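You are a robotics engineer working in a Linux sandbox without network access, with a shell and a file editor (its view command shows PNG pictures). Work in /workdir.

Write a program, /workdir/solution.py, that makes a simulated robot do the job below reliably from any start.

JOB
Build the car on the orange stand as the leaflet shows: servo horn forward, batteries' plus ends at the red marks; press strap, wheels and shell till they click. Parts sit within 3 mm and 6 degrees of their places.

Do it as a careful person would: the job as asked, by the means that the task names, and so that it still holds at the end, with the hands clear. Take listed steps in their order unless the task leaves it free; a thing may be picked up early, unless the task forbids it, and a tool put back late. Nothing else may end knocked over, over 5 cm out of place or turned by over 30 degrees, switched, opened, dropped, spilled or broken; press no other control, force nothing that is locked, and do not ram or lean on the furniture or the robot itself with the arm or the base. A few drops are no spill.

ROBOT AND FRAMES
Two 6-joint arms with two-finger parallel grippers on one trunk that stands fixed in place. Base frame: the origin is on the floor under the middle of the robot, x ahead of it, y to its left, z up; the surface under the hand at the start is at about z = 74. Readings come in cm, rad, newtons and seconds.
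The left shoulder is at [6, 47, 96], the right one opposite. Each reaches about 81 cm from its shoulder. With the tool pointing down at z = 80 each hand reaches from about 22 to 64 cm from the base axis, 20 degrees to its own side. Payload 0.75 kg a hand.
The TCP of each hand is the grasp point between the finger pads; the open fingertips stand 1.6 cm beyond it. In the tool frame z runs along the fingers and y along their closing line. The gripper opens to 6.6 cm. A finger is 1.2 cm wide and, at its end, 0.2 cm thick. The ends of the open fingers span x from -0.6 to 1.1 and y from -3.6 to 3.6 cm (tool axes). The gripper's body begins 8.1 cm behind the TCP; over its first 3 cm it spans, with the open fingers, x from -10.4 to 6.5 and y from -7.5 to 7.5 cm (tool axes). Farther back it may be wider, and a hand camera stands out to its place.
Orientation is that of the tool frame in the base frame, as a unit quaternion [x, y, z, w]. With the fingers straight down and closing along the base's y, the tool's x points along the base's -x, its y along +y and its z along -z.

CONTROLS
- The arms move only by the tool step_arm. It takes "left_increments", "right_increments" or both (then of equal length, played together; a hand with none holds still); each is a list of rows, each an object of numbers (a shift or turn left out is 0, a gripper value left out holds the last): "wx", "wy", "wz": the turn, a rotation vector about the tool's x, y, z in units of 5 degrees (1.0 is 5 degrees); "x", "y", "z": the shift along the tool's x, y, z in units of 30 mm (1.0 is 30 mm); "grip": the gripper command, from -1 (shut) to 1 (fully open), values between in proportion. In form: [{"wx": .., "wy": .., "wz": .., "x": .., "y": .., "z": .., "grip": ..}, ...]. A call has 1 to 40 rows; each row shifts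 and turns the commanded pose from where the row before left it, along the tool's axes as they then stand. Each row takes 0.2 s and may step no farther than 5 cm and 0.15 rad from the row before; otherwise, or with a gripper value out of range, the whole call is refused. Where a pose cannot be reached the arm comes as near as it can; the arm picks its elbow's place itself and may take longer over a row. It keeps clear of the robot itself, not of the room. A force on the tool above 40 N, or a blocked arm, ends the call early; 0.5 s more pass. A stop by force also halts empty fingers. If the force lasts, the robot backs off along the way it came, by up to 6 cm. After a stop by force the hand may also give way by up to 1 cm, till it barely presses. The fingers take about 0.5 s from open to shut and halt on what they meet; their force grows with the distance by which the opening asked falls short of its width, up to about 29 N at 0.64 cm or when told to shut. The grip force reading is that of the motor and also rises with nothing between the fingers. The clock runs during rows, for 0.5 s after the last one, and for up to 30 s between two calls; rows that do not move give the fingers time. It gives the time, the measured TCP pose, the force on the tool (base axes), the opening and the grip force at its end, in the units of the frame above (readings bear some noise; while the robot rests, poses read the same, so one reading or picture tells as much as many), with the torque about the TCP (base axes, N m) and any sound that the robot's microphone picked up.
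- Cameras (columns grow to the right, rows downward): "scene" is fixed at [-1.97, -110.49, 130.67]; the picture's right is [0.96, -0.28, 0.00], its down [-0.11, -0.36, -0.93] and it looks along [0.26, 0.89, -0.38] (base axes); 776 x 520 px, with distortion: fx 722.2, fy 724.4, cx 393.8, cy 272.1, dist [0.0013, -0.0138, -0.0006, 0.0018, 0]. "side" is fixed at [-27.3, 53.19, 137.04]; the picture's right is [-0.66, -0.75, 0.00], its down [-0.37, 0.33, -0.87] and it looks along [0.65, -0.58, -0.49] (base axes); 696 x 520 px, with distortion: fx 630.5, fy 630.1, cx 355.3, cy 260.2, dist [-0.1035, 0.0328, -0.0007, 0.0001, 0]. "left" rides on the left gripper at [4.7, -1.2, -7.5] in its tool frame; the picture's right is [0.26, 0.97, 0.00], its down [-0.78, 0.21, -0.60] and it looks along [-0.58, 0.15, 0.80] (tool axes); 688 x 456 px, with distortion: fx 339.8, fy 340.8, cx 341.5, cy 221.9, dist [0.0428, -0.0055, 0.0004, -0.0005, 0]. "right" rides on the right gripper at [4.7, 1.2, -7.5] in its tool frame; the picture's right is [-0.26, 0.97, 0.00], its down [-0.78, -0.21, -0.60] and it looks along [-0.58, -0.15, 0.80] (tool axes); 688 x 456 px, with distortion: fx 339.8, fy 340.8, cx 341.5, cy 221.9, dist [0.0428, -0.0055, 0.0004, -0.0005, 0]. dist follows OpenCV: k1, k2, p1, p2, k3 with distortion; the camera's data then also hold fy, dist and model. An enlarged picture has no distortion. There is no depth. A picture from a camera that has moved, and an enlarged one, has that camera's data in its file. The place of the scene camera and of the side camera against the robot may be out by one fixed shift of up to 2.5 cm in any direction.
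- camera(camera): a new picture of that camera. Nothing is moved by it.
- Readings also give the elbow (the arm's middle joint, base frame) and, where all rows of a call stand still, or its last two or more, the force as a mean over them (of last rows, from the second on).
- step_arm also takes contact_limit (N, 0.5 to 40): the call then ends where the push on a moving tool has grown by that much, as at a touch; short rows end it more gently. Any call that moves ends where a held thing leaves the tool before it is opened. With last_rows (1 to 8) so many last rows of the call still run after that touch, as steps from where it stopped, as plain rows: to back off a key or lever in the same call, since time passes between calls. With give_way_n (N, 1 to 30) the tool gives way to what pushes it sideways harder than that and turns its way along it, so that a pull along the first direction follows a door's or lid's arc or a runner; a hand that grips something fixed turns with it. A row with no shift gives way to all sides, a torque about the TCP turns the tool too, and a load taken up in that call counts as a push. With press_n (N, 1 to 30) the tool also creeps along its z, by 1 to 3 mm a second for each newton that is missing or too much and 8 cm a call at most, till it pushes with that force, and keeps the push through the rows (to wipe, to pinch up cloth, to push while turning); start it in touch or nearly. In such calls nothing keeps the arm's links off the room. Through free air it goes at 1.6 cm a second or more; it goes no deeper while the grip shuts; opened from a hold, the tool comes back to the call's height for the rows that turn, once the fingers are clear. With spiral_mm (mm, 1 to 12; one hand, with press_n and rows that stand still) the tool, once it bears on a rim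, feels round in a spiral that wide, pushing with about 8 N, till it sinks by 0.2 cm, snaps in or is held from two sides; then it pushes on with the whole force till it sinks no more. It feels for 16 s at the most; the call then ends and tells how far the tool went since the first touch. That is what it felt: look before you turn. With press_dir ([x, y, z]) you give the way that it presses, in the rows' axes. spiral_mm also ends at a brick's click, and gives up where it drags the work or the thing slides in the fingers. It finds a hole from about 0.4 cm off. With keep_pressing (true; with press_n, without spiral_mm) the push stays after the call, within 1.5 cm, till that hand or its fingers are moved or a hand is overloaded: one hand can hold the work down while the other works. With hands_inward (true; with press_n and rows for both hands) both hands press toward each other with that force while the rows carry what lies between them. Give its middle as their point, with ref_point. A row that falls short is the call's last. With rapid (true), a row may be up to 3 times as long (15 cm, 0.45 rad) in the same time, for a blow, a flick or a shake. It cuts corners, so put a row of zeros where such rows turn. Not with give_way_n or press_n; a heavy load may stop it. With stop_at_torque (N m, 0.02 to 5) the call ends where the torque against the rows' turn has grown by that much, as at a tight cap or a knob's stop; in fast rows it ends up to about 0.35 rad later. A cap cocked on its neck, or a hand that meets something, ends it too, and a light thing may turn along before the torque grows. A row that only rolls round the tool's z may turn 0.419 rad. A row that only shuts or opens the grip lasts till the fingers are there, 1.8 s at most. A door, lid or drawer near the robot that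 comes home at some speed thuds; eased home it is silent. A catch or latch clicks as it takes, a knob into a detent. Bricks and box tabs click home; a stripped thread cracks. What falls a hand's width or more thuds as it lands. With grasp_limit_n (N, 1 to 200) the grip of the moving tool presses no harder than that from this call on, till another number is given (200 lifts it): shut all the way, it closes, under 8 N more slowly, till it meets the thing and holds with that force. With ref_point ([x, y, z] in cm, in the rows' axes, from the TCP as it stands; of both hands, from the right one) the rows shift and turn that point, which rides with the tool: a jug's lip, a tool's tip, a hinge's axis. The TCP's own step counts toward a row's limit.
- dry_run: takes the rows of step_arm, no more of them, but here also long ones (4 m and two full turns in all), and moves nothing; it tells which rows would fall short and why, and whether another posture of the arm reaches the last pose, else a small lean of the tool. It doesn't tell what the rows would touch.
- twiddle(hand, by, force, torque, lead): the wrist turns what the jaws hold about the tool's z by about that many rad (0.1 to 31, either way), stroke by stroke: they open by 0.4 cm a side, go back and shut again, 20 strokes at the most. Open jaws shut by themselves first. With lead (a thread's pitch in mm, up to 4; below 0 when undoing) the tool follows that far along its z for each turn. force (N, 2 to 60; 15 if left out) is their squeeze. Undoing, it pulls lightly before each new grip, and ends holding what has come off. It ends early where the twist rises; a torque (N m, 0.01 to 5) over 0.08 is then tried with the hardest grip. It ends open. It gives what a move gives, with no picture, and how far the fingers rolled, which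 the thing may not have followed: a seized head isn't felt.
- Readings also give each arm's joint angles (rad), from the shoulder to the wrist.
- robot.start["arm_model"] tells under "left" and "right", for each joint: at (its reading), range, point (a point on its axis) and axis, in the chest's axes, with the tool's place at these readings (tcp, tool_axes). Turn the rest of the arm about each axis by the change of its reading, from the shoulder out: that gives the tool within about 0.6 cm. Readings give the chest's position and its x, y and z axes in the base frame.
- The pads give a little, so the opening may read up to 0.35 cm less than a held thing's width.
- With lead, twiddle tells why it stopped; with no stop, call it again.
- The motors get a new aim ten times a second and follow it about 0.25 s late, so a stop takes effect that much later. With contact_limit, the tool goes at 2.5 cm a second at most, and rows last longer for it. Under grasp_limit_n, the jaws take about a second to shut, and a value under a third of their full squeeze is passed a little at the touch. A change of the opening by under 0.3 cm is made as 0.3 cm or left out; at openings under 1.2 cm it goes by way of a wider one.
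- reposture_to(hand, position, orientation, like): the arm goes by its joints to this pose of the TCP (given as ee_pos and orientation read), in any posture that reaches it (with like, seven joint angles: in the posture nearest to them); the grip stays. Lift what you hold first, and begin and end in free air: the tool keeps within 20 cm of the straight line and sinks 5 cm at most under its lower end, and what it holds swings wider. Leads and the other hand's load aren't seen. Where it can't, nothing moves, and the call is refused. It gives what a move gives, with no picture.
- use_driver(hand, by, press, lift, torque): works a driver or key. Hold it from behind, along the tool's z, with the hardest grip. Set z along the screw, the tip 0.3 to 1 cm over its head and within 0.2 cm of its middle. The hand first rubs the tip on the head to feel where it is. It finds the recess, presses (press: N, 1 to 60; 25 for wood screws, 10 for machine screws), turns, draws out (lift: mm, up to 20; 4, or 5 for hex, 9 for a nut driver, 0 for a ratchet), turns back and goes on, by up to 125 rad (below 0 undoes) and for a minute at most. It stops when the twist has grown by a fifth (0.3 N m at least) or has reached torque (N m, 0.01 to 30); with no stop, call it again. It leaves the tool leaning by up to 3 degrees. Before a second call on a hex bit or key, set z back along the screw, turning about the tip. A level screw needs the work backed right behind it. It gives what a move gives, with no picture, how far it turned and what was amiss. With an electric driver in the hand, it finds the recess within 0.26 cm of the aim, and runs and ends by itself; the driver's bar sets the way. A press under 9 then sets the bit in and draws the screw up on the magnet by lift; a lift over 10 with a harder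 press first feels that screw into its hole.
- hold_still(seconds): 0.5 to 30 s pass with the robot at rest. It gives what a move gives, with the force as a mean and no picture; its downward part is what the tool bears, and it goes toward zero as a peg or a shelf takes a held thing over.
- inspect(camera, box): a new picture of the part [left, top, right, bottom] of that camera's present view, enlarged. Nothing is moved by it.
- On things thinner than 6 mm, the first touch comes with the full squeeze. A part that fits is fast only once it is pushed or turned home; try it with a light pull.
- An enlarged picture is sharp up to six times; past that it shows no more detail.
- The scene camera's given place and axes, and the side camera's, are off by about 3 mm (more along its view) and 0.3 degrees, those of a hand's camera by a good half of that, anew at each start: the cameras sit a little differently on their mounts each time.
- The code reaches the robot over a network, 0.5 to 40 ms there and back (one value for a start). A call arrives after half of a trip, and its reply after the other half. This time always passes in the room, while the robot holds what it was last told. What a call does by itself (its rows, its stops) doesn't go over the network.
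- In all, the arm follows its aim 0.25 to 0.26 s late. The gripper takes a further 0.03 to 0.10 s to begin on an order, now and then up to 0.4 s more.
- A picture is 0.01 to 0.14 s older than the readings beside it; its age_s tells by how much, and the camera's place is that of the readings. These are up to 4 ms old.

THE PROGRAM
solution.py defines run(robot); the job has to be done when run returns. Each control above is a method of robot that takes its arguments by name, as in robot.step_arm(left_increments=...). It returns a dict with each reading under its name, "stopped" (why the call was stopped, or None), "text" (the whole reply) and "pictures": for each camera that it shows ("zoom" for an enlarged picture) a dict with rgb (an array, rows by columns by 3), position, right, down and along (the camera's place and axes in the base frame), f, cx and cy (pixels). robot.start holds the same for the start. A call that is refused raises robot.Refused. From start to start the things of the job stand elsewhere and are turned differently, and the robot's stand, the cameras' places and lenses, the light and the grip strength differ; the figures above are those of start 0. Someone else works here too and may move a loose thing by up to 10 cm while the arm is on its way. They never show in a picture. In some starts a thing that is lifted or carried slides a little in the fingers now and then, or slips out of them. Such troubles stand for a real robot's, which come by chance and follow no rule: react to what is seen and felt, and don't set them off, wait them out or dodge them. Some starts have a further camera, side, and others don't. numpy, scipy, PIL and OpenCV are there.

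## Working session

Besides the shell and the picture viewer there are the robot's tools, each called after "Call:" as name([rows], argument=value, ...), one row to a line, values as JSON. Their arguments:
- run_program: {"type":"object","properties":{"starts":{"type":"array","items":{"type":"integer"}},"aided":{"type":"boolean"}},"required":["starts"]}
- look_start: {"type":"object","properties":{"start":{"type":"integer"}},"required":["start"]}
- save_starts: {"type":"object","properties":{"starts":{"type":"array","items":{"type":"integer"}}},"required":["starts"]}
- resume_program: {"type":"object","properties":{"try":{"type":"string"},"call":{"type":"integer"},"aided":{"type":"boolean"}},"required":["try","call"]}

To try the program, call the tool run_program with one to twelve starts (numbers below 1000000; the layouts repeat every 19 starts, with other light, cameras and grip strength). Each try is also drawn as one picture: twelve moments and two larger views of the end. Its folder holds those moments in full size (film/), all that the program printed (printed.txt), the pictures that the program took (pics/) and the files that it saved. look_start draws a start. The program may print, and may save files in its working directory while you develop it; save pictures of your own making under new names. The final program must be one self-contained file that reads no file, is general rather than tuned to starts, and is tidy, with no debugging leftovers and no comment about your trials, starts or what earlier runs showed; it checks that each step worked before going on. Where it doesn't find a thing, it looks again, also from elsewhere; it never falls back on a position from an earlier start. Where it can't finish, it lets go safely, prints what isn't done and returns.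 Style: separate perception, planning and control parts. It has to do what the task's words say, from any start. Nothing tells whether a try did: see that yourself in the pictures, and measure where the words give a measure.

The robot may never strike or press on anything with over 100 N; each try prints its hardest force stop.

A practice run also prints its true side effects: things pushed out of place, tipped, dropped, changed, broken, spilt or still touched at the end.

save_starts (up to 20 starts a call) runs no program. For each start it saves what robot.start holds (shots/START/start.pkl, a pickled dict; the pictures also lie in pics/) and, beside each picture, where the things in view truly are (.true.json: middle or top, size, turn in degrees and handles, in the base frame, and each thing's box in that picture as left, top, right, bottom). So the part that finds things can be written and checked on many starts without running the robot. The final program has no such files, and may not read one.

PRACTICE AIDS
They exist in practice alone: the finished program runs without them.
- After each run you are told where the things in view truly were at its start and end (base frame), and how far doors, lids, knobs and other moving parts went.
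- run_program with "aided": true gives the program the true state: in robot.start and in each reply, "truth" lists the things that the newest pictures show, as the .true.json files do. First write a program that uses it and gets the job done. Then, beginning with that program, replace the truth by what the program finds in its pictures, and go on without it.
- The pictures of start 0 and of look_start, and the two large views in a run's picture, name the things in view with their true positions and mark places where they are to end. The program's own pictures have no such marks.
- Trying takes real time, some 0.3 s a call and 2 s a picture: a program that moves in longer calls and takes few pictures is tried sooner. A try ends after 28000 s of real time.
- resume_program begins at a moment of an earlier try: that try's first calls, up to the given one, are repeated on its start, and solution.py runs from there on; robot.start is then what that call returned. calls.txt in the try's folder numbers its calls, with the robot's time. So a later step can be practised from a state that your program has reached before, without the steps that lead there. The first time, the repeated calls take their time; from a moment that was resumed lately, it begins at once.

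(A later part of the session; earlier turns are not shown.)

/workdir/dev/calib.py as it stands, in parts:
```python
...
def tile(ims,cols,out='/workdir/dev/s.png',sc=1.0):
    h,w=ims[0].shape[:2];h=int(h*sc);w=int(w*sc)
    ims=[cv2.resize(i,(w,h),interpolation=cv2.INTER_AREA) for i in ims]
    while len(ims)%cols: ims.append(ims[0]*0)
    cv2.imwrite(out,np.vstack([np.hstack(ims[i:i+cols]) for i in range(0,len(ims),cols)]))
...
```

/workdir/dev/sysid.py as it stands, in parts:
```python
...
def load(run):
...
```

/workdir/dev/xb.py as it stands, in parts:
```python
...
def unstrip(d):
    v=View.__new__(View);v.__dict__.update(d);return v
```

```bash
cd /workdir; cat src/20_camera.py src/25_fit.py
```

```text
# ======================================================================================
# Perception: pictures and the mat's grid
# ======================================================================================

class View:
    """A picture with its lens; `frame` is the camera's pose (x right, y down, z ahead)."""

    def __init__(self, picture, frame=None):
        self.rgb = picture["rgb"]
        self.height, self.width = self.rgb.shape[:2]
        self.f = picture["f"]
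        self.lens = np.array([[self.f, 0, picture["cx"]],
                              [0, picture.get("fy", self.f), picture["cy"]], [0, 0, 1]])
        self.distortion = np.array(picture.get("dist", np.zeros(5)), float)
        axes = np.array([picture["right"], picture["down"], picture["along"]]).T
        self.stated = pose(picture["position"], Rotation.from_matrix(axes).as_matrix())
        self.frame = self.stated if frame is None else frame
        self.maps = {}

    def rays(self, pixels):
        """Directions in the camera's frame, with z = 1."""
        pixels = np.asarray(pixels, float).reshape(-1, 1, 2)
        flat = cv2.undistortPoints(pixels, self.lens, self.distortion).reshape(-1, 2)
        return np.c_[flat, np.ones(len(flat))]

    def pixels(self, local):
        """Where points of the camera's frame show in the picture."""
        depth = np.maximum(local[..., 2], 0.05)
        x, y = np.clip(local[..., 0] / depth, -4, 4), np.clip(local[..., 1] / depth, -4, 4)
        k1, k2, p1, p2, _ = self.distortion
        r2 = np.minimum(x * x + y * y, 2.0)
        radial = 1 + k1 * r2 + k2 * r2 * r2
        u = x * radial + 2 * p1 * x * y + p2 * (r2 + 2 * x * x)
        v = y * radial + p1 * (r2 + 2 * y * y) + 2 * p2 * x * y
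        return np.stack([u * self.lens[0, 0] + self.lens[0, 2], v * self.lens[1, 1] + self.lens[1, 2]], -1)

    def project(self, points):
        return self.pixels(carry(inverse(self.frame), points))

    def on_plane(self, pixels, height):
        """World points at the given height that show at these pixels."""
        directions = self.rays(pixels) @ self.frame[:3, :3].T
        origin = self.frame[:3, 3]
        return origin + directions * ((height - origin[2]) / np.minimum(directions[:, 2:], -1e-3))

    def box_round(self, points):
        """A box of the picture's shape round these points, a sixth of the picture or more."""
        pixels, size = self.project(points), np.array([self.width, self.height])
        low, high = np.clip(pixels.min(0), 0, size), np.clip(pixels.max(0), 0, size)
        half = size * np.clip(((high - low + 12) / size).max(), 1 / 6, 0.9) / 2
        middle = np.clip((low + high) / 2, half, size - half)
        return [int(v) for v in np.r_[middle - half, middle + half]]

    def inside(self, pixels, border=0):
        u, v = pixels[..., 0], pixels[..., 1]
        return (u >= border) & (v >= border) & (u <= self.width - 1 - border) & (v <= self.height - 1 - border)


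def line_points(view):
    """Sub-pixel points on the mat's pale lines, and the lines' directions there."""
    image = view.rgb.astype(np.float32)
    red, green, blue = cv2.split(cv2.GaussianBlur(image, (0, 0), 2.0))
    on_mat = (blue > 1.04 * red) & (green > 1.03 * red) & (blue < 2.2 * red) & (green > 45)
    on_mat = cv2.erode(on_mat.astype(np.uint8), np.ones((3, 3), np.uint8)) > 0
    grey = cv2.GaussianBlur(0.6 * image[..., 0] + 0.4 * image[..., 1], (0, 0), 1.3)
    gy, gx = np.gradient(grey)
    gxy, gxx = np.gradient(gx)
    gyy = np.gradient(gy, axis=0)
    mean, spread = (gxx + gyy) / 2, np.hypot((gxx - gyy) / 2, gxy)
    across, along = mean - spread, mean + spread
    ridge = on_mat & (-across > 0.004 * grey) & (np.abs(along) < -0.4 * across)
    ridge[:4] = ridge[-4:] = ridge[:, :4] = ridge[:, -4:] = False
    rows, columns = np.nonzero(ridge)
    angle = 0.5 * np.arctan2(-2 * gxy[ridge], gyy[ridge] - gxx[ridge])
    normal = np.c_[np.cos(angle), np.sin(angle)]
    offset = normal * (-(gx[ridge] * normal[:, 0] + gy[ridge] * normal[:, 1]) / across[ridge])[:, None]
    centred = (np.abs(offset) <= 0.55).all(1)
    points, normal = (np.c_[columns, rows] + offset)[centred], normal[centred]
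    flanks = [sample(grey, points + side * 5 * normal) for side in (-1, 1)]
    even = np.abs(flanks[0] - flanks[1]) < 0.1 * flanks[0]
    return points[even], np.c_[-normal[:, 1], normal[:, 0]][even]


def sample(image, pixels):
    """Bilinear values of an image at an array of pixels of any shape."""
    flat = np.asarray(pixels, np.float32).reshape(-1, 2)
    if not len(flat):
        return np.zeros(np.shape(pixels)[:-1] + image.shape[2:], np.float32)
    padded = np.resize(flat, (-(-len(flat) // 256), 256, 2))
    values = cv2.remap(image, padded, None, cv2.INTER_LINEAR, borderMode=cv2.BORDER_REPLICATE)
    return values.reshape(-1, *image.shape[2:])[:len(flat)].reshape(np.shape(pixels)[:-1] + image.shape[2:])


def line_pieces(view, points, rays):
    """Straight runs of line points: the normal of each one's plane through the camera, and its size."""
    marks = np.zeros((view.height, view.width), np.uint8)
    cells = np.round(points).astype(int)
    marks[cells[:, 1], cells[:, 0]] = 1
    labels = cv2.connectedComponents(marks)[1][cells[:, 1], cells[:, 0]]
    normals, sizes = [], []
    for label in np.nonzero(np.bincount(labels) >= 8)[0]:
        members = unit(rays[labels == label])
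        values, vectors = np.linalg.eigh(members.T @ members)
        if math.sqrt(max(values[0], 0) / len(members)) * view.f < 0.5:
            normals.append(vectors[:, 0])
            sizes.append(len(members))
    return np.reshape(normals, (-1, 3)), np.array(sizes, float)


def square_to_grid(normals, sizes, rotation):
    """Turns the camera until the straight runs lie along the world's x and y."""
    for reach in (0.16, 0.12, 0.08, 0.05, 0.03, 0.02, 0.02):
        world = normals @ rotation.T
        axes = np.eye(3)[(np.abs(world[:, 1]) < np.abs(world[:, 0])).astype(int)]
        residuals, jacobian = (world * axes).sum(1), np.cross(world, axes)
        weights = tukey(residuals, reach) * np.minimum(sizes, 40) ** 2
        step = np.linalg.solve(jacobian.T @ (jacobian * weights[:, None]) + 5 * np.eye(3),
                               jacobian.T @ (weights * residuals))
        rotation = turn(-step) @ rotation
    return rotation


def snap_to_grid(view, rays, planes, frame):
    """The camera pose nearest to `frame` that puts the line points on the grid, with its quality."""
    rotation, position = frame[:3, :3], frame[:3, 3].copy()
    world = planes @ rotation.T
    axis = (np.abs(world[:, 0]) < np.abs(world[:, 1])).astype(int)
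    directions = unit(rays) @ rotation.T
    usable = (np.abs(world[:, :2]).min(1) < 0.1) & (directions[:, 2] < -0.25)
    if min(np.count_nonzero(usable & (axis == a)) for a in (0, 1)) < 25:
        return frame, 0, np.inf
    rays, axis, directions = rays[usable], axis[usable], directions[usable]
    index = np.arange(len(rays))
    heights = (position[2] - TABLE_Z) + np.arange(-1.5, 1.5, 0.03)
    slopes = directions[index, axis] / -directions[:, 2]
    phases = np.exp(2j * np.pi * heights[:, None] * slopes / GRID) * directions[:, 2] ** 2
    sums = np.array([phases[:, axis == a].sum(1) for a in (0, 1)])
    best = np.abs(sums).sum(0).argmax()
    position[2] = TABLE_Z + heights[best]
    position[:2] += wrap(-np.angle(sums[:, best]) * GRID / (2 * np.pi) - position[:2], GRID)
    frame = pose(position, rotation)
    for reach in (9, 6, 4, 2.5, 1.5, 1, 1):
        directions = rays @ frame[:3, :3].T
        depth = (frame[2, 3] - TABLE_Z) / np.maximum(-directions[:, 2], 1e-3)
        spans = directions * depth[:, None]
        gradient = np.eye(3)[axis]
        gradient[:, 2] = directions[index, axis] / np.maximum(-directions[:, 2], 1e-3)
        scale = view.f / depth / np.linalg.norm((gradient @ frame[:3, :3])[:, :2], axis=1)
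        residuals = wrap((frame[:3, 3] + spans)[index, axis], GRID) * scale
        jacobian = np.c_[gradient, np.cross(spans, gradient)] * scale[:, None]
        weights = tukey(residuals, np.minimum(reach, 0.3 * GRID * scale)) * (GRID * scale > 6)
        information = jacobian.T @ (jacobian * weights[:, None]) + 1e-3 * np.eye(6)
        frame = nudged(frame, -np.linalg.solve(information, jacobian.T @ (weights * residuals)))
    doubt = 1.5 * math.sqrt(np.trace(np.linalg.inv(information)[:3, :3]))
    return frame, int(np.count_nonzero(weights > 0.4)), doubt


def camera_from_grid(view, guess):
    """The camera's true pose as the grid shows it, or None where too little of it is seen."""
    points, tangents = line_points(view)
    if len(points) < 120:
        return None
    rays = view.rays(points)
    planes = unit(np.cross(rays, view.rays(points + tangents)))
    normals, sizes = line_pieces(view, points, rays)
    starts = [guess]
    if len(sizes) > 5:
        starts.append(pose(guess[:3, 3], square_to_grid(normals, sizes, guess[:3, :3])))
    frame, count, doubt = max((snap_to_grid(view, rays, planes, start) for start in starts), key=lambda r: r[1])
    view.grid_quality = count, len(points), doubt
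    if count < max(150, 0.3 * len(points)) or doubt > 0.06:
        return None
    frame[:2, 3] = guess[:2, 3] + wrap(frame[:2, 3] - guess[:2, 3], GRID)
    return frame


# ======================================================================================
# Perception: fitting a shape's edges to pictures
# ======================================================================================

def paint_map(view, paint):
    """A picture that is high where the given paint is; for plain paints, the log brightness."""
    if paint not in view.maps:
        red, green, blue = cv2.split(cv2.GaussianBlur(view.rgb.astype(np.float32), (0, 0), 0.8))
        if paint == "red":
            result = 2.5 * (red - green) / (red + green + 30)
        elif paint == "orange":
            result = 2.0 * (red - blue) / (red + blue + 30)
        elif paint == "yellow":
            result = 2.0 * (0.5 * (red + green) - blue) / (0.5 * (red + green) + blue + 30)
        elif paint == "blue":
            result = 2.5 * (blue - 0.5 * (red + green)) / (blue + 0.5 * (red + green) + 30)
        elif paint == "white":
            result = np.log(np.minimum(red, blue) + 12)
        elif paint == "black":
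            result = -np.log(np.maximum(red, blue) + 12)
        else:
            result = np.log(0.4 * red + 0.4 * green + 0.2 * blue + 12)
        view.maps[paint] = result
    return view.maps[paint]


class Outline:
    """Points on the edges that a shape shows to a view, each with the picture's edges near it."""

    def __init__(self, view, shape, frame, obstacles, reach, spacing):
        eye = carry(inverse(frame), view.frame[:3, 3])
        starts, ends, first, second = shape.edges.transpose(1, 0, 2)
        sight = unit(eye - (starts + ends) / 2)
        facing = np.array([(first * sight).sum(1), (second * sight).sum(1)])
        rim = (facing.max(0) > 0) & (facing.min(0) <= 0)
        crease = (facing.min(0) > 0.1) & ((first * second).sum(1) < 0.75)
        lengths = np.linalg.norm(view.project(carry(frame, starts)) - view.project(carry(frame, ends)), axis=1)
        counts = np.diff(np.floor(np.r_[0, np.cumsum(np.minimum(lengths, 1500) * (rim | crease))] / spacing)).astype(int)
        edge = np.repeat(np.arange(len(counts)), counts)
        share = (np.arange(len(edge)) - np.repeat(np.cumsum(counts) - counts, counts) + 0.5) / counts[edge]
        points = starts[edge] + (ends - starts)[edge] * share[:, None]
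        seen = view.inside(view.project(carry(frame, points)), reach + 2)
        seen[seen] = ~shape.hides(eye, points[seen])
        for other, other_frame in obstacles:
            local = inverse(other_frame)
            seen[seen] = ~other.hides(carry(local, view.frame[:3, 3]), carry(local @ frame, points[seen]), other.slack)
        edge, self.points, self.view = edge[seen], points[seen], view
        self.pixels = view.project(carry(frame, self.points))
        tangents = unit(view.project(carry(frame, self.points + 0.01 * unit(ends - starts)[edge])) - self.pixels)
        self.normals = np.c_[-tangents[:, 1], tangents[:, 0]]
        outward = view.project(carry(frame, self.points + 0.01 * (first + second)[edge])) - self.pixels
        self.normals *= np.where((self.normals * outward).sum(1) < 0, -1, 1)[:, None]
        self.paints = np.where(rim[edge], shape.edge_paints[edge], "grey")
        self.search(tangents, reach)

    def search(self, tangents, reach):
        """Finds the steps in each point's profile; a painted rim has to step down outwards."""
        steps = np.arange(-reach - 2, reach + 3)
        spots = (self.pixels[:, None, None] + steps[:, None, None] * self.normals[:, None, None]
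                 + np.array([-2, 0, 2])[:, None] * tangents[:, None, None])
        slopes = np.zeros((len(spots), len(steps) - 2))
        for paint in set(self.paints):
            chosen = self.paints == paint
            profiles = sample(paint_map(self.view, paint), spots[chosen]).mean(2)
            drop = profiles[:, :-2] - profiles[:, 2:]
            slopes[chosen] = np.abs(drop) if paint == "grey" else np.maximum(drop, 0)
        before, here, after = slopes[:, :-2], slopes[:, 1:-1], slopes[:, 2:]
        peak = (here > before) & (here >= after) & (here > 0.035)
        self.offsets = steps[2:-2] + np.where(peak, (before - after) / np.minimum(2 * (before + after - 2 * here), -1e-9), 0)
        self.strengths = np.where(peak, here / (here + 0.15), 0) * np.where(self.paints == "grey", 0.6, 1)[:, None]

    def match(self, frame, width):
        """For each point the miss to its best edge in pixels, and the weight of that match."""
        moved = ((self.view.project(carry(frame, self.points)) - self.pixels) * self.normals).sum(1)
        misses = moved[:, None] - self.offsets
        weights = self.strengths * np.exp(-0.5 * (misses / width) ** 2)
        best = np.arange(len(misses)), weights.argmax(1)
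        return misses[best], weights[best]

    def jacobian(self, frame):
        camera = self.view.frame
        world = carry(frame, self.points)
        local = carry(inverse(camera), world)
        gradient = np.c_[self.normals, -(self.normals * local[:, :2]).sum(1) / local[:, 2]]
        gradient = (gradient * (self.view.f / local[:, 2:])) @ camera[:3, :3].T
        return np.c_[gradient, np.cross(world - frame[:3, 3], gradient)]


def stiffness(shifts, turns, axes=None):
    """Information matrix of a pose that is known within these spreads along and about the axes."""
    basis = np.kron(np.eye(2), np.eye(3) if axes is None else axes)
    return basis @ np.diag(1 / np.r_[np.broadcast_to(shifts, 3), np.broadcast_to(turns, 3)] ** 2) @ basis.T


def fit_shape(views, shape, start, prior, obstacles=(), reach=0.25, anchor=None, spacing=6):
    """Refines a shape's pose. Returns it with the share of its outline that lies on edges."""
    frame, anchor = start, start if anchor is None else anchor
    while True:
        scales = [v.f / np.linalg.norm(v.frame[:3, 3] - frame[:3, 3]) for v in views]
        reaches = [int(np.clip(reach * scale, 3, 40)) for scale in scales]
        outlines = [Outline(v, shape, frame, obstacles, r, spacing) for v, r in zip(views, reaches)]
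        if sum(len(o.points) for o in outlines) < 12:
            return frame, 0.0
        for share in (0.6, 0.45, 0.35, 0.28):
            information, pull = prior.copy(), prior @ difference(frame, anchor)
            for outline, pixels in zip(outlines, reaches):
                misses, weights = outline.match(frame, pixels * share)
                jacobian = outline.jacobian(frame)
                weights = weights / (2 * pixels * share) ** 2
                information += jacobian.T @ (jacobian * weights[:, None])
                pull += jacobian.T @ (weights * misses)
            frame = nudged(frame, -np.linalg.solve(information, pull))
        if max(reaches) <= 5:
            break
        reach *= 0.55
    weights = np.concatenate([o.match(frame, 1.2 + 0.008 * scale)[1] for o, scale in zip(outlines, scales)])
    return frame, float(np.minimum(weights / 0.25, 1).mean())
```

```bash
cd /workdir; cat src/30_kinematics.py src/50_arm.py; cat dev/ld.py dev/xb.py dev/x1.py
```

```text
# ======================================================================================
# Planning: the arm's geometry, and where it truly is for given readings
# ======================================================================================

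def about_y(angle):
    c, s = math.cos(angle), math.sin(angle)
    return np.array([[c, 0, s], [0, 1, 0], [-s, 0, c]])


def about_z(angle):
    c, s = math.cos(angle), math.sin(angle)
    return np.array([[c, -s, 0], [s, c, 0], [0, 0, 1]])


class Linkage:
    """Waist, shoulder, elbow and a roll-pitch-roll wrist."""
    JOINTS = [0, 1, 3, 4, 5, 6]

    def __init__(self, model, chest):
        points, axes = np.array(model["point"]), np.array(model["axis"])
        upper, fore, hand = points[3] - points[1], points[5] - points[3], model["tcp"] - points[5]
        self.root = chest @ pose(points[1])
        self.lengths = np.linalg.norm([upper, fore, hand], axis=1)
        self.crook = math.atan2(upper @ unit(fore * (1, 1, 0)), upper[2]) - model["at"][1]
        self.signs = np.sign([axes[0] @ Z, 1, 1, axes[4] @ fore, 1, axes[6] @ hand])
        self.limits = np.array(model["range"])[self.JOINTS]

    def tool(self, joints):
        upper, fore, hand = self.lengths
        waist = about_z(joints[0])
        forearm = waist @ about_y(joints[1] + joints[2])
        rotation = forearm @ about_z(joints[3]) @ about_y(joints[4]) @ about_z(joints[5])
        elbow = upper * waist @ about_y(joints[1] + self.crook)[:, 2]
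        return self.root @ pose(elbow + fore * forearm[:, 2] + hand * rotation[:, 2], rotation)

    def joints(self, frame):
        """The joint angles for a tool pose, with the elbow up and the wrist unflipped; None beyond reach."""
        upper, fore, hand = self.lengths
        local = inverse(self.root) @ frame
        wrist = local[:3, 3] - hand * local[:3, 2]
        cosine = (wrist @ wrist - upper ** 2 - fore ** 2) / (2 * upper * fore)
        if abs(cosine) >= 1:
            return None
        bend, waist = math.acos(cosine), math.atan2(wrist[1], wrist[0])
        slope = (math.atan2(math.hypot(wrist[0], wrist[1]), wrist[2])
                 - math.atan2(fore * math.sin(bend), upper + fore * cosine))
        rest = about_y(-slope - bend) @ about_z(-waist) @ local[:3, :3]
        return np.array([waist, slope - self.crook, bend + self.crook, math.atan2(rest[1, 2], rest[0, 2]),
                         math.acos(np.clip(rest[2, 2], -1, 1)), math.atan2(rest[2, 1], -rest[2, 0])])

    def jacobian(self, joints):
        here = self.tool(joints)
        return np.array([difference(self.tool(joints + step), here) for step in 1e-5 * np.eye(6)]).T / 1e-5

    def loads(self, joints):
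        """How heavily the arm's weight bears on each joint, as a share of the most that it can."""
        upper, fore = math.sin(joints[1] + self.crook), math.sin(joints[1] + joints[2])
        forearm = about_y(joints[1] + joints[2])
        wrist = forearm @ about_z(joints[3])
        lever = np.cross(Z, wrist @ about_y(joints[4])[:, 2])
        return np.array([0, 0.55 * upper + 0.37 * fore + 0.08 * lever[1], 0.82 * fore + 0.18 * lever[1],
                         lever @ forearm[:, 2], lever @ wrist[:, 1], 0])


class Calibration:
    """Joint zeros, sag, the stand's place and the camera's seat, fitted to what the grid shows."""
    SPREADS = np.r_[[2.5 * DEG] * 6, [0.4 * DEG] * 6, 1.5, 1.5, 0.3, [0.5 * DEG] * 3, [0.2] * 3, [0.2 * DEG] * 3]
    NOISE = np.r_[[0.04] * 3, [0.1 * DEG] * 3]

    def __init__(self, linkage, mount):
        self.linkage = linkage
        self.stated_mount = self.mount = mount
        self.values = np.zeros(len(self.SPREADS))
        self.covariance = np.diag(self.SPREADS ** 2)
        self.sightings = []

    def ends(self, values):
        root = self.linkage.root
        stand = root @ nudged(np.eye(4), values[12:18]) @ inverse(root)
        return stand, nudged(self.stated_mount, values[18:24])

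    def camera(self, joints, values=None):
        values = self.values if values is None else values
        stand, seat = self.ends(values)
        return stand @ self.linkage.tool(joints + values[:6] + values[6:12] * self.linkage.loads(joints)) @ seat

    def tool(self, joints):
        return self.camera(joints) @ inverse(self.mount)

    def joints(self, frame):
        """The joint readings at which the tool truly has this pose; None beyond reach."""
        stand, seat = self.ends(self.values)
        true = self.linkage.joints(inverse(stand) @ frame @ self.mount @ inverse(seat))
        if true is None:
            return None
        joints = true - self.values[:6]
        return joints - self.values[6:12] * self.linkage.loads(joints)

    def jacobian(self, joints):
        here = self.camera(joints)
        return np.array([difference(self.camera(joints, self.values + step), here)
                         for step in 1e-4 * np.eye(len(self.values))]).T / 1e-4

    def expected(self, joints, seen):
        """Where the camera should be, given how it is seen to be turned and how high it is."""
        here, jacobian = self.camera(joints), self.jacobian(joints)
        spread = jacobian @ self.covariance @ jacobian.T + np.diag(self.NOISE ** 2)
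        gain = np.linalg.solve(spread[2:, 2:], spread[2:, :2]).T
        return here[:2, 3] + gain @ difference(seen, here)[2:]

    def learn(self, joints, seen):
        """Takes in a camera pose. The newest one counts most, so the model is truest where the arm is."""
        for _ in range(1 if len(self.sightings) > 3 else 3):
            jacobian = self.jacobian(joints)
            newest = jacobian / self.NOISE[:, None], (difference(seen, self.camera(joints)) + jacobian @ self.values) / self.NOISE
            rows = np.vstack([np.diag(1 / self.SPREADS), 4 * newest[0]] + [s[0] for s in self.sightings])
            sides = np.concatenate([0 * self.SPREADS, 4 * newest[1]] + [s[1] for s in self.sightings])
            self.covariance = np.linalg.inv(rows.T @ rows)
            self.values = self.covariance @ rows.T @ sides
        self.sightings.append(newest)


# ======================================================================================
# Control: one arm
# ======================================================================================

class Interrupted(Exception):
    """A move ended early."""


class Friction:
    """Each joint rests within a band round its aim; the band's middle and width are learnt as it moves."""
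    PRIOR = DEG * np.array([[0, 0, 0.13, 0], [0, 1.7, 0.5, 0.85], [0, 0.35, 0.15, 0.22],
                            [0, 0, 0.12, 0], [0, 0, 0.12, 0], [0, 0, 0.12, 0]])
    SPREADS = DEG * np.array([[0.02, 0.01, 0.1, 0.01], [0.3, 0.6, 0.2, 0.4], [0.15, 0.25, 0.1, 0.15],
                              [0.05, 0.1, 0.1, 0.05], [0.05, 0.1, 0.1, 0.05], [0.02, 0.01, 0.1, 0.01]])

    def __init__(self, linkage):
        self.linkage = linkage
        self.values = self.PRIOR.copy()
        self.covariances = np.array([np.diag(s ** 2) for s in self.SPREADS])

    def terms(self, joints, drive):
        loads = self.linkage.loads(joints)
        return np.c_[np.ones(6), loads, -drive, -drive * np.abs(loads)]

    def aim(self, joints, drive):
        """The aim that leaves the joints here when they move with this sign (0 holds them)."""
        return joints - (self.terms(joints, drive) * self.values).sum(1)

    def learn(self, joints, aim, moved):
        drive = np.sign(moved)
        surprise = self.aim(joints, drive) - aim
        for joint, terms in enumerate(self.terms(joints, drive)):
            if abs(moved[joint]) > 0.3 * DEG and abs(surprise[joint]) < 1.5 * DEG:
                spread = self.covariances[joint] @ terms
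                gain = spread / (terms @ spread + (0.2 * DEG) ** 2)
                self.values[joint] += gain * surprise[joint]
                self.covariances[joint] += np.diag(0.001 * self.SPREADS[joint] ** 2) - np.outer(gain, spread)


class Arm:
    def __init__(self, robot, side):
        start = robot.start
        self.robot, self.side = robot, side
        chest = pose(start["chest position"], Rotation.from_matrix(np.transpose(start["chest axes"])).as_matrix())
        self.linkage = Linkage(start["arm_model"][side], chest)
        self.friction = Friction(self.linkage)
        self.read(start)
        self.aim = self.reading
        self.calibration = Calibration(self.linkage, inverse(self.reading) @ View(start["pictures"][side]).stated)

    def read(self, reply):
        self.reply = reply
        self.reading = pose(reply[self.side + "_ee_pos"], Rotation.from_quat(reply[self.side + "_orientation"]).as_matrix())
        self.joints = self.linkage.joints(self.reading)
        self.opening = reply[self.side + "_grip_width"]

    @property
    def tool(self):
        return self.calibration.tool(self.joints)

    def rows_to(self, aim, pace):
        """Rows that take the commanded pose to this aim, at `pace` cm a row at most."""
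        target = self.linkage.tool(aim)
        step = difference(target, self.aim)
        count = max(1, math.ceil(max(np.linalg.norm(step[:3]) / pace, np.linalg.norm(step[3:]) / min(0.14, 0.1 * pace))))
        rows = []
        for _ in range(count):
            local = (step.reshape(2, 3) / count) @ self.aim[:3, :3]
            rows.append(dict(zip(("x", "y", "z", "wx", "wy", "wz"), np.r_[local[0] / 3, local[1] / (5 * DEG)].tolist())))
            self.aim = nudged(self.aim, step / count)
        return rows

    def play(self, rows, **options):
        for first in range(0, len(rows), 40):
            self.read(self.robot.step_arm(**{self.side + "_increments": rows[first:first + 40]}, **options))
            if self.reply["stopped"]:
                raise Interrupted(self.reply["stopped"])

    def follow(self, path, pace=2.0):
        """Moves through a list of joint postures, leading each joint by its friction."""
        rows, last = [], self.joints
        for joints in path:
            moved = joints - last
            aim = self.friction.aim(joints, np.clip(moved / (0.1 * DEG), -1, 1))
            rows += self.rows_to(aim, pace)
            last = joints
        self.play(rows)
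        return aim, moved

    def hold(self):
        self.play(self.rows_to(self.friction.aim(self.joints, np.zeros(6)), 3.0))


    def sync(self, joints):
        """Sets the aim outright, which is needed wherever the robot may have changed it."""
        self.aim = self.linkage.tool(self.friction.aim(joints, np.zeros(6)))
        self.read(self.robot.reposture_to(hand=self.side, position=self.aim[:3, 3].tolist(),
                                          orientation=Rotation.from_matrix(self.aim[:3, :3]).as_quat().tolist()))

    def nudge(self, miss, bias, rest=3):
        """One step of closed-loop creeping. Inside its friction band a joint creeps the faster, the nearer its edge."""
        weights = np.r_[[1 / 0.02] * 3, [1 / (0.6 * DEG)] * 3]
        jacobian = self.linkage.jacobian(self.joints) * weights[:, None]
        step = np.linalg.solve(jacobian.T @ jacobian + np.eye(6) / (0.4 * DEG) ** 2, jacobian.T @ (miss * weights))
        drive = np.sign(step) * np.interp(np.abs(step) / DEG, (0, 0.12, 0.4), (0, 0.6, 1))
        aim = self.friction.aim(self.joints + step, np.clip(drive + bias, -1, 1))
        self.play(self.rows_to(aim, 3.0) + [{"x": 0.0}] * rest)
        bias += 0.08 * drive


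    def set_opening(self, width, **options):
        self.play([{"grip": float(np.clip(2 * width / FULL_OPENING - 1, -1, 1))}], **options)

    def look(self, *spots):
        """The hand camera's picture, then an enlarged one of each set of world points."""
        joints = self.joints
        views = [View(self.robot.camera(camera=self.side)["pictures"][self.side], self.calibration.camera(joints))]
        for points in spots:
            reply = self.robot.inspect(camera=self.side, box=views[0].box_round(points))
            views.append(View(reply["pictures"]["zoom"]))
        seen = camera_from_grid(views[0], views[0].frame)
        if seen is not None:
            expected = self.calibration.expected(joints, seen)
            seen[:2, 3] = expected + wrap(seen[:2, 3] - expected, GRID)
            self.calibration.learn(joints, seen)
        for view in views:
            view.frame, view.gridded = self.calibration.camera(joints) if seen is None else seen, seen is not None
        return views


import glob,pickle,sys
_src=''.join(open(f).read() for f in sorted(glob.glob('/workdir/src/*.py')))
open('/tmp/sol_cur.py','w').write(_src)
exec(compile(_src,'/tmp/sol_cur.py','exec'))
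np.set_printoptions(suppress=True,linewidth=220,precision=2)
from ld import *
import time
def down(x,y,z,yaw=0,lean=0): return pose((x,y,z),about_z(yaw*DEG)@about_y(math.pi-lean*DEG))
def move(A,T,step=0.08):
    goal=A.calibration.joints(T)
    q0=A.joints;n=int(np.ceil(np.abs(goal-q0).max()/step))
    aim,m=A.follow([q0+(goal-q0)*(i+1)/n for i in range(n)])
    A.friction.learn(A.joints,aim,m);A.hold()
def viewpose(A,target,R,dist,v=150,u=344):
    M=A.calibration.mount
    return pose(np.array(target)-R@(M[:3,3]+M[:3,:3]@unit([(u-341.5)/340,(v-222)/340,1])*dist),R)
def strip(v):
    v.maps={};return v.__dict__
def unstrip(d):
    v=View.__new__(View);v.__dict__.update(d);return v
from xb import *
def run(robot):
    A=Arm(robot,'right');B=Arm(robot,'left');out=[]
    for a,s in ((A,-1),(B,1)):
        a.sync(a.joints)
    for a,s in ((A,-1),(B,1)):
        a.hold();out.append((a.side,a.joints,[strip(v) for v in a.look()]))
        move(a,down(32,s*38,100,0,0))
    for a,s in ((A,-1),(B,1)):
        for T in [down(32,s*25,98,0,0),down(42,s*22,96,0,0),down(36,s*8,98,0,0),down(38,s*15,96,s*-80,0),down(36,s*20,94,s*-170,0),down(32,s*38,100,0,0)]:
            move(a,T);vs=a.look(*[carry(a.tool,[(x,sg*y,z) for x in(-1,1.5) for y in(3.3,3.8) for z in(0,2)]) for sg in(-1,1) if T[0,3]==42]);v=vs[0];print(a.side,v.gridded,getattr(v,'grid_quality',0))
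            out.append((a.side,a.joints,[strip(v) for v in vs]))
    pickle.dump((out,A.calibration.values,B.calibration.values,A.calibration.mount,B.calibration.mount),open('over.pkl','wb'))
```

View /workdir/start0/pics/000_scene.png

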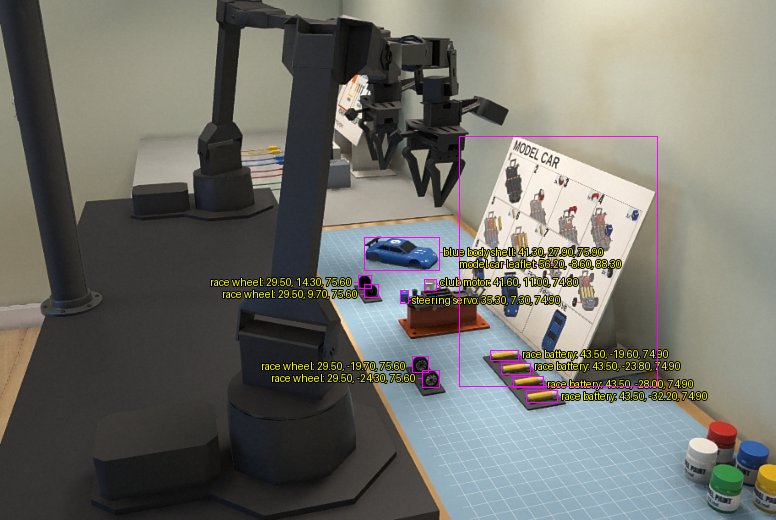

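```bash
cd /workdir; cat dev/calib.py dev/c_chassis.py dev/c_parts.py dev/c_parts2.py dev/c_fing.py dev/ortho.py; ls start0/pics shots/3; cat shots/3/pics/*scene*.true.json 2>/dev/null | head -c 3000
```

```text
from ortho import *
def draw(view,items,obst=(),sc=1,gain=1.0):
    im=(255*(view.rgb/255.)**(1/gain)).astype(np.uint8)[:,:,::-1].copy()
    im=cv2.resize(im,None,fx=sc,fy=sc,interpolation=cv2.INTER_CUBIC)
    for shape,frame in items:
        o=Outline(view,shape,frame,obst,3,4)
        m,w=o.match(frame,1.8)
        for p,ww in zip(o.pixels,w):
            cv2.circle(im,tuple(np.round(((p+0.5)*sc-0.5)*16).astype(int)),14,(0,255,0) if ww>0.12 else (255,0,255),-1,cv2.LINE_AA,4)
    return im
def tile(ims,cols,out='/workdir/dev/s.png',sc=1.0):
    h,w=ims[0].shape[:2];h=int(h*sc);w=int(w*sc)
    ims=[cv2.resize(i,(w,h),interpolation=cv2.INTER_AREA) for i in ims]
    while len(ims)%cols: ims.append(ims[0]*0)
    cv2.imwrite(out,np.vstack([np.hstack(ims[i:i+cols]) for i in range(0,len(ims),cols)]))
def refine(build,P,views,frame,free_pose=(0,1),reaches=(10,7,5,4,3,3),sig=0.15,obst=lambda v:(),fixed=()):
    """fit the dims P (dict) of build(P) -> Shape, using plane displacement at the outline points"""
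    keys=[k for k in P if k not in fixed];P=dict(P);P0=dict(P)
    for reach in reaches:
        sh=build(P);outs=[Outline(v,sh,frame,obst(v),reach,6) for v in views]
        outs=[o for o in outs if len(o.points)>5]
        E=sh.edges
        # edge id and share for every point
        ids=[]
        for o in outs:
            d=E[:,1]-E[:,0];L2=(d*d).sum(1)
            t=np.clip(((o.points[:,None]-E[:,0])*d).sum(2)/L2,0,1)
            dist=np.linalg.norm(E[:,0]+t[...,None]*d-o.points[:,None],axis=2)
            e=dist.argmin(1);ids.append((e,t[np.arange(len(e)),e]))
        sol=np.concatenate([[i]*len(s.edges) for i,s in enumerate(sh.solids)])
        D=[]
        for k in keys:
            Q=dict(P);Q[k]+=1e-3;s2=build(Q);dE=np.zeros((len(E),2,3))
            for i,(a,b) in enumerate(zip(sh.solids,s2.solids)):
                m=sol==i;pts=E[m][:,:2].reshape(-1,3)
                nn=np.linalg.norm(pts[:,None]-b.corners,axis=2).argmin(1)
                dE[m]=((b.corners[nn]-pts)/1e-3).reshape(-1,2,3)
            D.append(dE)
        D=np.array(D);H=0;g=0;tot=0;n=0
        for o,(e,t) in zip(outs,ids):
            m,w=o.match(frame,reach*0.45);J6=o.jacobian(frame)
            dp=D[:,e,0]*(1-t)[:,None]+D[:,e,1]*t[:,None]
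            J=np.c_[((dp@frame[:3,:3].T)*J6[:,:3]).sum(2).T,J6[:,list(free_pose)]]
            H=H+J.T@(J*w[:,None]);g=g+J.T@(w*m);tot+=w.sum();n+=len(w)
        H=H/4;g=g/4
        pr=np.r_[np.ones(len(keys))/sig**2,np.ones(len(free_pose))]
        dx=-np.linalg.solve(H+np.diag(pr),g+pr*np.r_[[P[k]-P0[k] for k in keys],np.zeros(len(free_pose))])
        for k,d in zip(keys,dx):P[k]+=d
        st=np.zeros(6);st[list(free_pose)]=dx[len(keys):];frame=nudged(frame,st)
    print('score %.3f'%(tot/n),frame[:3,3],'yaw %.2f'%(yaw_of(frame)/DEG),{k:round(float(v),3) for k,v in P.items()})
    return P,frame
from calib import *
def build(P):
    g=type('G',(),P);S=[]
    S.append(box((-g.px,g.px),(-g.py,g.py),(-g.pt,0)))
    S.append(box((g.d0,g.b3),(-g.wy,g.wy),(-g.pt,0)))
    for k in range(-2,3): S.append(box((g.d0,g.d1),(k*g.pitch-g.dt,k*g.pitch+g.dt),(0,g.dh)))
    S.append(box((g.b0,g.b1),(-g.by,g.by),(0,g.bh)));S.append(box((g.b2,g.b3),(-g.by2,g.by2),(0,g.bh)))
    for k,(a,b) in zip((-1.5,-0.5,0.5,1.5),[(g.b0,g.b1),(g.b2,g.b3)]*2):
        S.append(box((a-0.01,b+0.01),(k*g.pitch-g.rw,k*g.pitch+g.rw),(g.bh-0.01,g.rh),'red'))
    S.append(box((g.s0,g.s1),(-g.sy1,g.sy1),(0,g.sh)));S.append(box((g.s2,g.b0),(-g.sy1,g.sy1),(0,g.sh)))
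    S.append(box((g.b3,g.m0),(-g.my0,g.my0),(0,g.mh2)));S.append(box((g.m1,g.m2),(-g.my0,g.my0),(0,g.mh2)))
    for s in (-1,1):
        S.append(box((g.s1,g.s2),(s*g.sy0,s*g.sy1),(0,g.sh)))
        S.append(box((g.m0,g.m1),(s*g.my0,s*g.my1),(0,g.mh)))
        for x in (g.g0,g.g1): S.append(box((x-g.gw,x+g.gw),(s*g.gy0,s*g.gy1),(g.mh,g.gh),'red'))
        for x in (g.a0,g.a1):
            S.append(box((x-g.uw,x+g.uw),(s*g.uy0,s*g.uy1),(0,g.uh)))
            S.append(rod(1,(x,g.az),g.ar,(s*g.uy1,s*g.ay),sides=16))
        S.append(box((g.c0,g.c1),(s*g.wy,s*g.cy),(-g.pt,g.ch)))
        S.append(box((g.c0+0.1,g.c1-0.1),(s*g.ty0,s*g.ty1),(g.ch,g.th)))
    S.append(box((g.w0,g.w1),(-g.wyy,g.wyy),(g.wz0,g.wz1)))
    S.append(box((g.k0,g.k1),(-g.ky,g.ky),(-g.kz,-g.pt),'orange'))
    S.append(box((g.e0,g.e1),(-g.ey,g.ey),(-5.25,-g.kz),'orange'))
    return Shape(S)
P=dict(px=6,py=2.4,pt=.25,wy=2.82,pitch=1.36,dt=.1,dh=.6,d0=-3.14,d1=1.31,b0=-3.47,b1=-3.24,b2=1.31,b3=1.53,by=2.4,by2=2.85,bh=.75,rw=.38,rh=.77,
 s0=-5.95,s1=-5.72,s2=-3.63,sy0=.86,sy1=1.08,sh=.5,m0=1.76,m1=4.29,m2=4.53,my0=1.0,my1=1.26,mh=.4,mh2=.35,g0=2.35,g1=3.89,gw=.1,gy0=1.06,gy1=1.28,gh=.52,
 a0=-4.64,a1=4.81,uw=.4,uy0=1.95,uy1=2.45,uh=1.25,az=.78,ar=.15,ay=3.2,c0=-.5,c1=.7,cy=3.5,ch=.2,ty0=3.0,ty1=3.2,th=.55,w0=6.4,w1=6.8,wyy=1.2,wz0=2.0,wz1=2.2,
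 k0=-6.2,k1=5.7,ky=1.3,kz=4.8,e0=-7.6,e1=7.3,ey=3.6)
tags=['top','front','front2','rside','rside2','back','lside','lside2']
V=[v for t in tags for v in vs(t)[1:]]
F=pose((39.17,-9.03,79.25))
P,F=refine(build,P,V,F,free_pose=(0,1,2,5),reaches=(14,10,8,6,5,4,3,3))
pickle.dump((P,F),open('chassis.pkl','wb'))
sh=build(P)
tile([draw(v,[(sh,F)]) for v in [vs('top')[1],vs('rside')[1],vs('rside2')[2],vs('lside2')[4],vs('front')[2],vs('lside')[4]]],3,sc=0.95)
from calib import *
G=lambda P:type('G',(),P)
def motor(P):
    g=G(P)
    return Shape([rod(0,(0,g.h),[g.r,g.r,g.r-0.15],(g.c,g.e-0.15,g.e),'grey',g.h),rod(0,(0,g.h),g.r2,(-g.e,g.c),'red',g.h),rod(0,(0,g.h),g.br,(g.b,-g.e),'red'),
      rod(0,(0,g.h),g.nr,(g.e,g.n),'grey',sides=16),rod(0,(0,g.h),g.pr,(g.p0,g.p1),'yellow',sides=16)])
def servo(P):
    g=G(P)
    return Shape([box((-g.a,g.a),(-g.b,g.b),(0,g.h),'blue'),rod(2,(g.x,0),g.r,(g.h,g.h1),'white'),box((g.x-g.w,g.x+g.w),(-g.l,g.l),(g.h1,g.h2),'white'),rod(2,(g.x,0),g.sr,(g.h2,g.h3),'black',sides=16)])
def strap(P):
    g=G(P)
    return Shape([box((-g.a,g.a),(-g.b,g.b),(g.h0,g.h),'red')]+[box((-g.a,g.a),(s*g.b0,s*g.b),(0,g.h0),'red') for s in(-1,1)])
out={};ims=[]
for n,b,P,F,tags in [('motor',motor,dict(h=.75,r=1,r2=1,c=-.7,e=1.2,br=.45,b=-1.4,nr=.3,n=1.35,pr=.4,p0=1.5,p1=2.0),flat_pose(43.75,1.6,74,175*DEG),'top a b'),
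   ('servo',servo,dict(a=1,b=.8,h=1.6,x=-.4,r=.32,h1=1.72,w=.2,l=.75,h2=1.85,sr=.12,h3=1.9),flat_pose(34.2,2.28,74,172*DEG),'top a b'),
   ('strap',strap,dict(a=.6,b=1.25,b0=1.07,h0=1.12,h=1.28),flat_pose(28.63,19.57,74,127*DEG),'top b c')]:
    V=[vs(n+'_'+t)[1] for t in tags.split()]
    P,F=refine(b,P,V,F,free_pose=(0,1,5),reaches=(16,12,10,8,6,5,4,3,3))
    ims+=[draw(v,[(b(P),F)]) for v in V]
    out[n]=F
pickle.dump(out,open('parts3.pkl','wb'))
tile(ims,3,sc=0.8)
from calib import *
G=lambda P:type('G',(),P)
def wheelrack(P):
    g=G(P);S=[box((-g.a,g.a),(-g.b,g.b),(0,g.t))]
    for y in (g.y0,g.y1):
        S.append(rod(1,(0,g.z),[g.r1,g.r,g.r,g.r1],y+np.array([-g.w,-g.w1,g.w1,g.w]),'grey'))
        S.append(rod(1,(0,g.z),g.rr,(y-g.ry,y),'white'))
    for y in (-g.s,g.s):
        S.append(box((-g.ca,g.ca),(y-g.cb,y+g.cb),(g.t,g.ch)))
    return Shape(S)
def batrack(P):
    g=G(P);S=[box((-g.a,g.a),(-g.b,g.b),(0,g.t))]
    for i in range(4):
        y=P['y%d'%i];x=P['x%d'%i]
        S.append(rod(0,(y,g.z),g.r,(x-g.l,x+g.m),'yellow'))
        S.append(rod(0,(y,g.z),g.r,(x+g.m,x+g.l),'white'))
        S.append(rod(0,(y,g.z),g.nr,(x+g.l,x+g.n),'white',sides=12))
    return Shape(S)
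def shell(P):
    g=G(P)
    S=[Solid([(x,s*g.cw,z) for s in(-1,1) for x,z in[(g.c0,g.z0),(g.c1,g.z1),(g.c2,g.z1),(g.c3,g.z0)]],'black'),
       box((g.r0,g.r1),(-g.rw,g.rw),(g.z1,g.rz),'blue'),rod(2,(g.dx,0),g.dr,(g.rz,g.rz+0.01),'white'),
       box((g.w0,g.w1),(-g.ww,g.ww),(g.wz,g.wz+0.1),'black')]
    S+=[box((g.s0,g.s1),(s*g.sy0,s*g.sy1),(g.sz-0.01,g.sz),'white') for s in(-1,1)]
    S.append(box((-3.2,3.2),(-g.bw,g.bw),(0,1),'blue'))
    return Shape(S)
out={};ims=[]
for n,b,P,F,tags,fp,fx in [('wh',wheelrack,dict(a=1.6,b=4.1,t=.4,y0=-2.3,y1=2.3,z=1.65,r=1.25,r1=1.15,w=.5,w1=.35,rr=.8,ry=.51,s=2.3,ca=1.05,cb=.85,ch=.7),flat_pose(30.0,-26,74,0),[('wh_top',1),('wh_top',2),('wh_side',1),('wh_side',2),('wh_in',1),('wh_in',2)],(0,1,5),()),
   ('bat',batrack,dict(a=2.8,b=8.2,t=.4,z=.925,r=.525,l=2.15,m=1.4,n=2.25,nr=.19,y0=-6.3,y1=-2.1,y2=2.1,y3=6.3,x0=0,x1=0,x2=0,x3=0),flat_pose(44.0,-29.9,74,0),[('bat_top',1),('bat_top',2),('bat_side',1),('bat_side',2)],(0,1,5),()),
   ('shell',shell,dict(cw=2.35,c0=-2.5,c1=-.3,c2=3.3,c3=5.1,z0=2.45,z1=3.72,r0=-.2,r1=3.3,rw=2.15,rz=3.8,dx=1.53,dr=1.1,w0=6.5,w1=7.5,ww=3.2,wz=3.1,s0=-4.5,s1=-3.2,sy0=.5,sy1=.8,sz=2.4,bw=3.65),flat_pose(48.3,22.5,74,197*DEG),[('shell_'+t,1) for t in 'top a b c'.split()],(1,5),())]:
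    V=[vs(t)[i] for t,i in tags]
    P,F=refine(b,P,V,F,free_pose=fp,reaches=(20,16,12,10,8,6,5,4,3,3),sig=.3)
    ims+=[draw(v,[(b(P),F)],gain=1.5) for v in V[-4:]]
    out[n]=F
tile(ims,3,sc=0.8)
from calib import *
from xb import unstrip
from scipy.optimize import least_squares
O=pickle.load(open('fingers.pkl','rb'))
# edges of a finger as line segments; fit params + tool offset + per-view shift of the left camera
names='xa xb t0 xc xd xe xf g1 t1 g0 dx dy dz rx ry rz'.split()
P0=np.array([-.4,.56,.14,-1.85,1.55,-1.85,1.55,.39,1.93,0, 0,-.25,0,0,0,0.])
def corners(p,op,s):
    xa,xb,t0,xc,xd,xe,xf,g1,t1,g0=p[:10];h=op/2+g0
    return np.array([(xa,h,1.6),(xb,h,1.6),(xa,h+t0,1.6),(xb,h+t0,1.6),(xc,h+g1,-2.4),(xd,h+g1,-2.4),(xe,h+t1,-2.4),(xf,h+t1,-2.4)])*(1,s,1)
def shape(p,op): return Shape([Solid(corners(p,op,s),'grey') for s in(-1,1)])
items=[]
for i,o in enumerate(O):
    a=[unstrip(v) for v in o['a']];b=[unstrip(v) for v in o['b']]
    T=a[0].frame@inverse(o['mount'])
    for v in a[1:]: items.append((i,'a',v,T,o['op']))
    if b[0].gridded:
        for v in b[1:]: items.append((i,'b',v,shifted(T,2*Y),o['op']))
fr=lambda p,T:T@nudged(np.eye(4),p[10:16])
p=P0.copy()
for reach in (30,24,18,14,10,8,6,5,4,4):
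    data=[]
    for i,k,v,T,op in items:
        sh=shape(p,op);o=Outline(v,sh,fr(p,T),(),reach,8)
        if len(o.points)<3: continue
        m,w=o.match(fr(p,T),reach*.5);w=w*(o.points[:,2]>-2.2)
        # barycentric along the box edges
        C=np.vstack([corners(p,op,s) for s in(-1,1)]);prs=[(a+z,b+z) for z in(0,8) for a,b in[(0,1),(2,3),(0,2),(1,3),(0,4),(1,5),(2,6),(3,7)]]
        A=C[[a for a,b in prs]];B=C[[b for a,b in prs]];d=B-A
        t=np.clip(((o.points[:,None]-A)*d).sum(2)/(d*d).sum(1),0,1);dist=np.linalg.norm(A+t[...,None]*d-o.points[:,None],axis=2)
        e=dist.argmin(1);ix=np.arange(len(e));w=w*(dist[ix,e]<1e-3)
        data.append((v,T,op,np.array(prs)[e],t[ix,e],o.normals,o.pixels-m[:,None]*o.normals,np.sqrt(w)))
    def res(p):
        R=[(p-P0)/np.r_[[.3]*9,.02,.005,.3,.3,.01,.01,.01]]
        for v,T,op,pr,t,n,px,w in data:
            C=np.vstack([corners(p,op,s) for s in(-1,1)]);X_=C[pr[:,0]]*(1-t[:,None])+C[pr[:,1]]*t[:,None]
            R.append(((v.project(carry(fr(p,T),X_))-px)*n).sum(1)*w/3)
        return np.concatenate(R)
    p=least_squares(res,p).x
    print(reach,dict(zip(names,np.round(p,3).tolist())),np.mean(np.concatenate([d[-1]**2 for d in data])))
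sel=[it for it in items if it[0] in(0,1,4)]
tile([draw(v,[(shape(p,op),fr(p,T))],gain=1.6) for i,k,v,T,op in sel if 1][:18],4,sc=.6)
from ld import *
def ortho(views,o,ex,ey,r0,r1,ppc=100,step=0.5,lab=1.0,gain=1.0):
    """image: columns along ex over r0, rows along ey (upwards) over r1"""
    a=np.arange(r0[0],r0[1],1/ppc);b=np.arange(r1[1],r1[0],-1/ppc)
    P=np.array(o)+a[None,:,None]*np.array(ex)+b[:,None,None]*np.array(ey)
    im=np.zeros(P.shape,np.uint8)
    for v in views:
        uv=v.project(P).astype(np.float32);m=v.inside(uv)
        im[m]=cv2.remap(v.rgb,uv,None,cv2.INTER_CUBIC)[m]
    im=(255*(im/255.)**(1/gain)).astype(np.uint8)[:,:,::-1].copy()
    ov=im.copy()
    for x in np.arange(np.ceil(r0[0]/step)*step,r0[1],step):
        u=int(round((x-r0[0])*ppc));cv2.line(ov,(u,0),(u,im.shape[0]),(0,255,0) if abs(x-round(x))<1e-6 else (0,160,160),1)
    for y in np.arange(np.ceil(r1[0]/step)*step,r1[1],step):
        u=int(round((r1[1]-y)*ppc));cv2.line(ov,(0,u),(im.shape[1],u),(0,255,0) if abs(y-round(y))<1e-6 else (0,160,160),1)
    im=cv2.addWeighted(im,0.72,ov,0.28,0)
    for x in np.arange(np.ceil(r0[0]/lab)*lab,r0[1],lab): cv2.putText(im,'%g'%x,(int((x-r0[0])*ppc)+2,12),0,0.45,(0,255,255),1)
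    for y in np.arange(np.ceil(r1[0]/lab)*lab,r1[1],lab): cv2.putText(im,'%g'%y,(2,int((r1[1]-y)*ppc)-2),0,0.45,(0,255,255),1)
    return im
S=pickle.load(open('/workdir/dev/survey3.pkl','rb'))
def vs(tag,S=S): return [View(p,S[tag]['frame']) for p in [S[tag]['pic']]+S[tag]['zs']]
shots/3:
pics
start.pkl

start0/pics:
000_left.json
000_left.png
000_right.json
000_right.png
000_scene.json
000_scene.png
000_side.json
000_side.png
{"time_s": 0.0, "things": [{"name": "club motor", "centre": [42.9, 0.6, 74.8], "size": [3.2, 2.0, 1.5], "yaw": -5.0, "tilt": 0, "foot_top_z": [74.0, 75.5]}, {"name": "steering servo", "centre": [33.8, 1.3, 74.9], "size": [1.6, 2.0, 1.9], "yaw": -98.0, "tilt": 0, "foot_top_z": [74.0, 75.9], "box": [363, 317, 378, 334]}, {"name": "race battery", "centre": [43.5, -24.6, 74.9], "size": [1.0, 1.0, 4.4], "yaw": 90.0, "tilt": 90, "foot_top_z": [74.3, 75.5], "box": [490, 400, 527, 415]}, {"name": "race battery", "centre": [43.5, -28.8, 74.9], "size": [1.0, 1.0, 4.4], "yaw": 90.0, "tilt": 90, "foot_top_z": [74.3, 75.5], "box": [506, 419, 546, 435]}, {"name": "race battery", "centre": [43.5, -33.0, 74.9], "size": [1.0, 1.0, 4.4], "yaw": 90.0, "tilt": 90, "foot_top_z": [74.3, 75.5], "box": [525, 441, 566, 458]}, {"name": "race battery", "centre": [43.5, -37.2, 74.9], "size": [1.0, 1.0, 4.4], "yaw": 90.0, "tilt": 90, "foot_top_z": [74.3, 75.5], "box": [545, 465, 588, 484]}, {"name": "motor strap", "centre": [28.1, 18.6, 74.6], "size": [2.5, 1.2, 1.3], "yaw": 37.0, "tilt": 0, "foot_top_z": [74.0, 75.3], "box": [304, 282, 319, 295]}, {"name": "race wheel", "centre": [29.5, -24.7, 75.6], "size": [2.5, 2.5, 1.0], "yaw": 0.0, "tilt": 90, "foot_top_z": [74.4, 76.9], "box": [384, 411, 407, 434]}, {"name": "race wheel", "centre": [29.5, -29.3, 75.6], "size": [2.5, 2.5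, 1.0], "yaw": 0.0, "tilt": 90, "foot_top_z": [74.4, 76.9], "box": [396, 435, 421, 459]}, {"name": "race wheel", "centre": [29.5, 9.3, 75.6], "size": [2.5, 2.5, 1.0], "yaw": 180.0, "tilt": 90, "foot_top_z": [74.4, 76.9], "box": [322, 295, 338, 311]}, {"name": "race wheel", "centre": [29.5, 4.7, 75.6], "size": [2.5, 2.5, 1.0], "yaw": 180.0, "tilt": 90, "foot_top_z": [74.4, 76.9], "box": [328, 307, 345, 323]}, {"name": "blue body shell", "centre": [47.8, 21.5, 75.9], "size": [7.5, 15.0, 3.8], "yaw": -73.0, "tilt": 0, "foot_top_z": [74.0, 77.8], "box": [370, 250, 443, 287]}, {"name": "model car leaflet", "centre": [55.8, -8.1, 88.3], "size": [42.0, 14.5, 28.7], "yaw": -87.0, "tilt": 0, "foot_top_z": [74.0, 102.7], "box": [431, 117, 692, 427]}]}
```

```bash
cd /workdir/dev; cat > o1.py <<'E'
from calib import *
from xb import unstrip
import sys
st=sys.argv[1]
O=pickle.load(open(f'../runs/014_start{st}/over.pkl','rb'))[0]
ims=[]
for side,j,vs_ in O:
    v=unstrip(vs_[0]);im=v.rgb[:,:,::-1].copy()
    cv2.putText(im,f'{side} {v.gridded} {np.round(v.frame[:3,3],1)}',(5,20),0,0.7,(0,255,255),2);ims.append(im)
tile(ims,4,sc=0.6)
E
python o1.py 7
```

```text
(no output)
```

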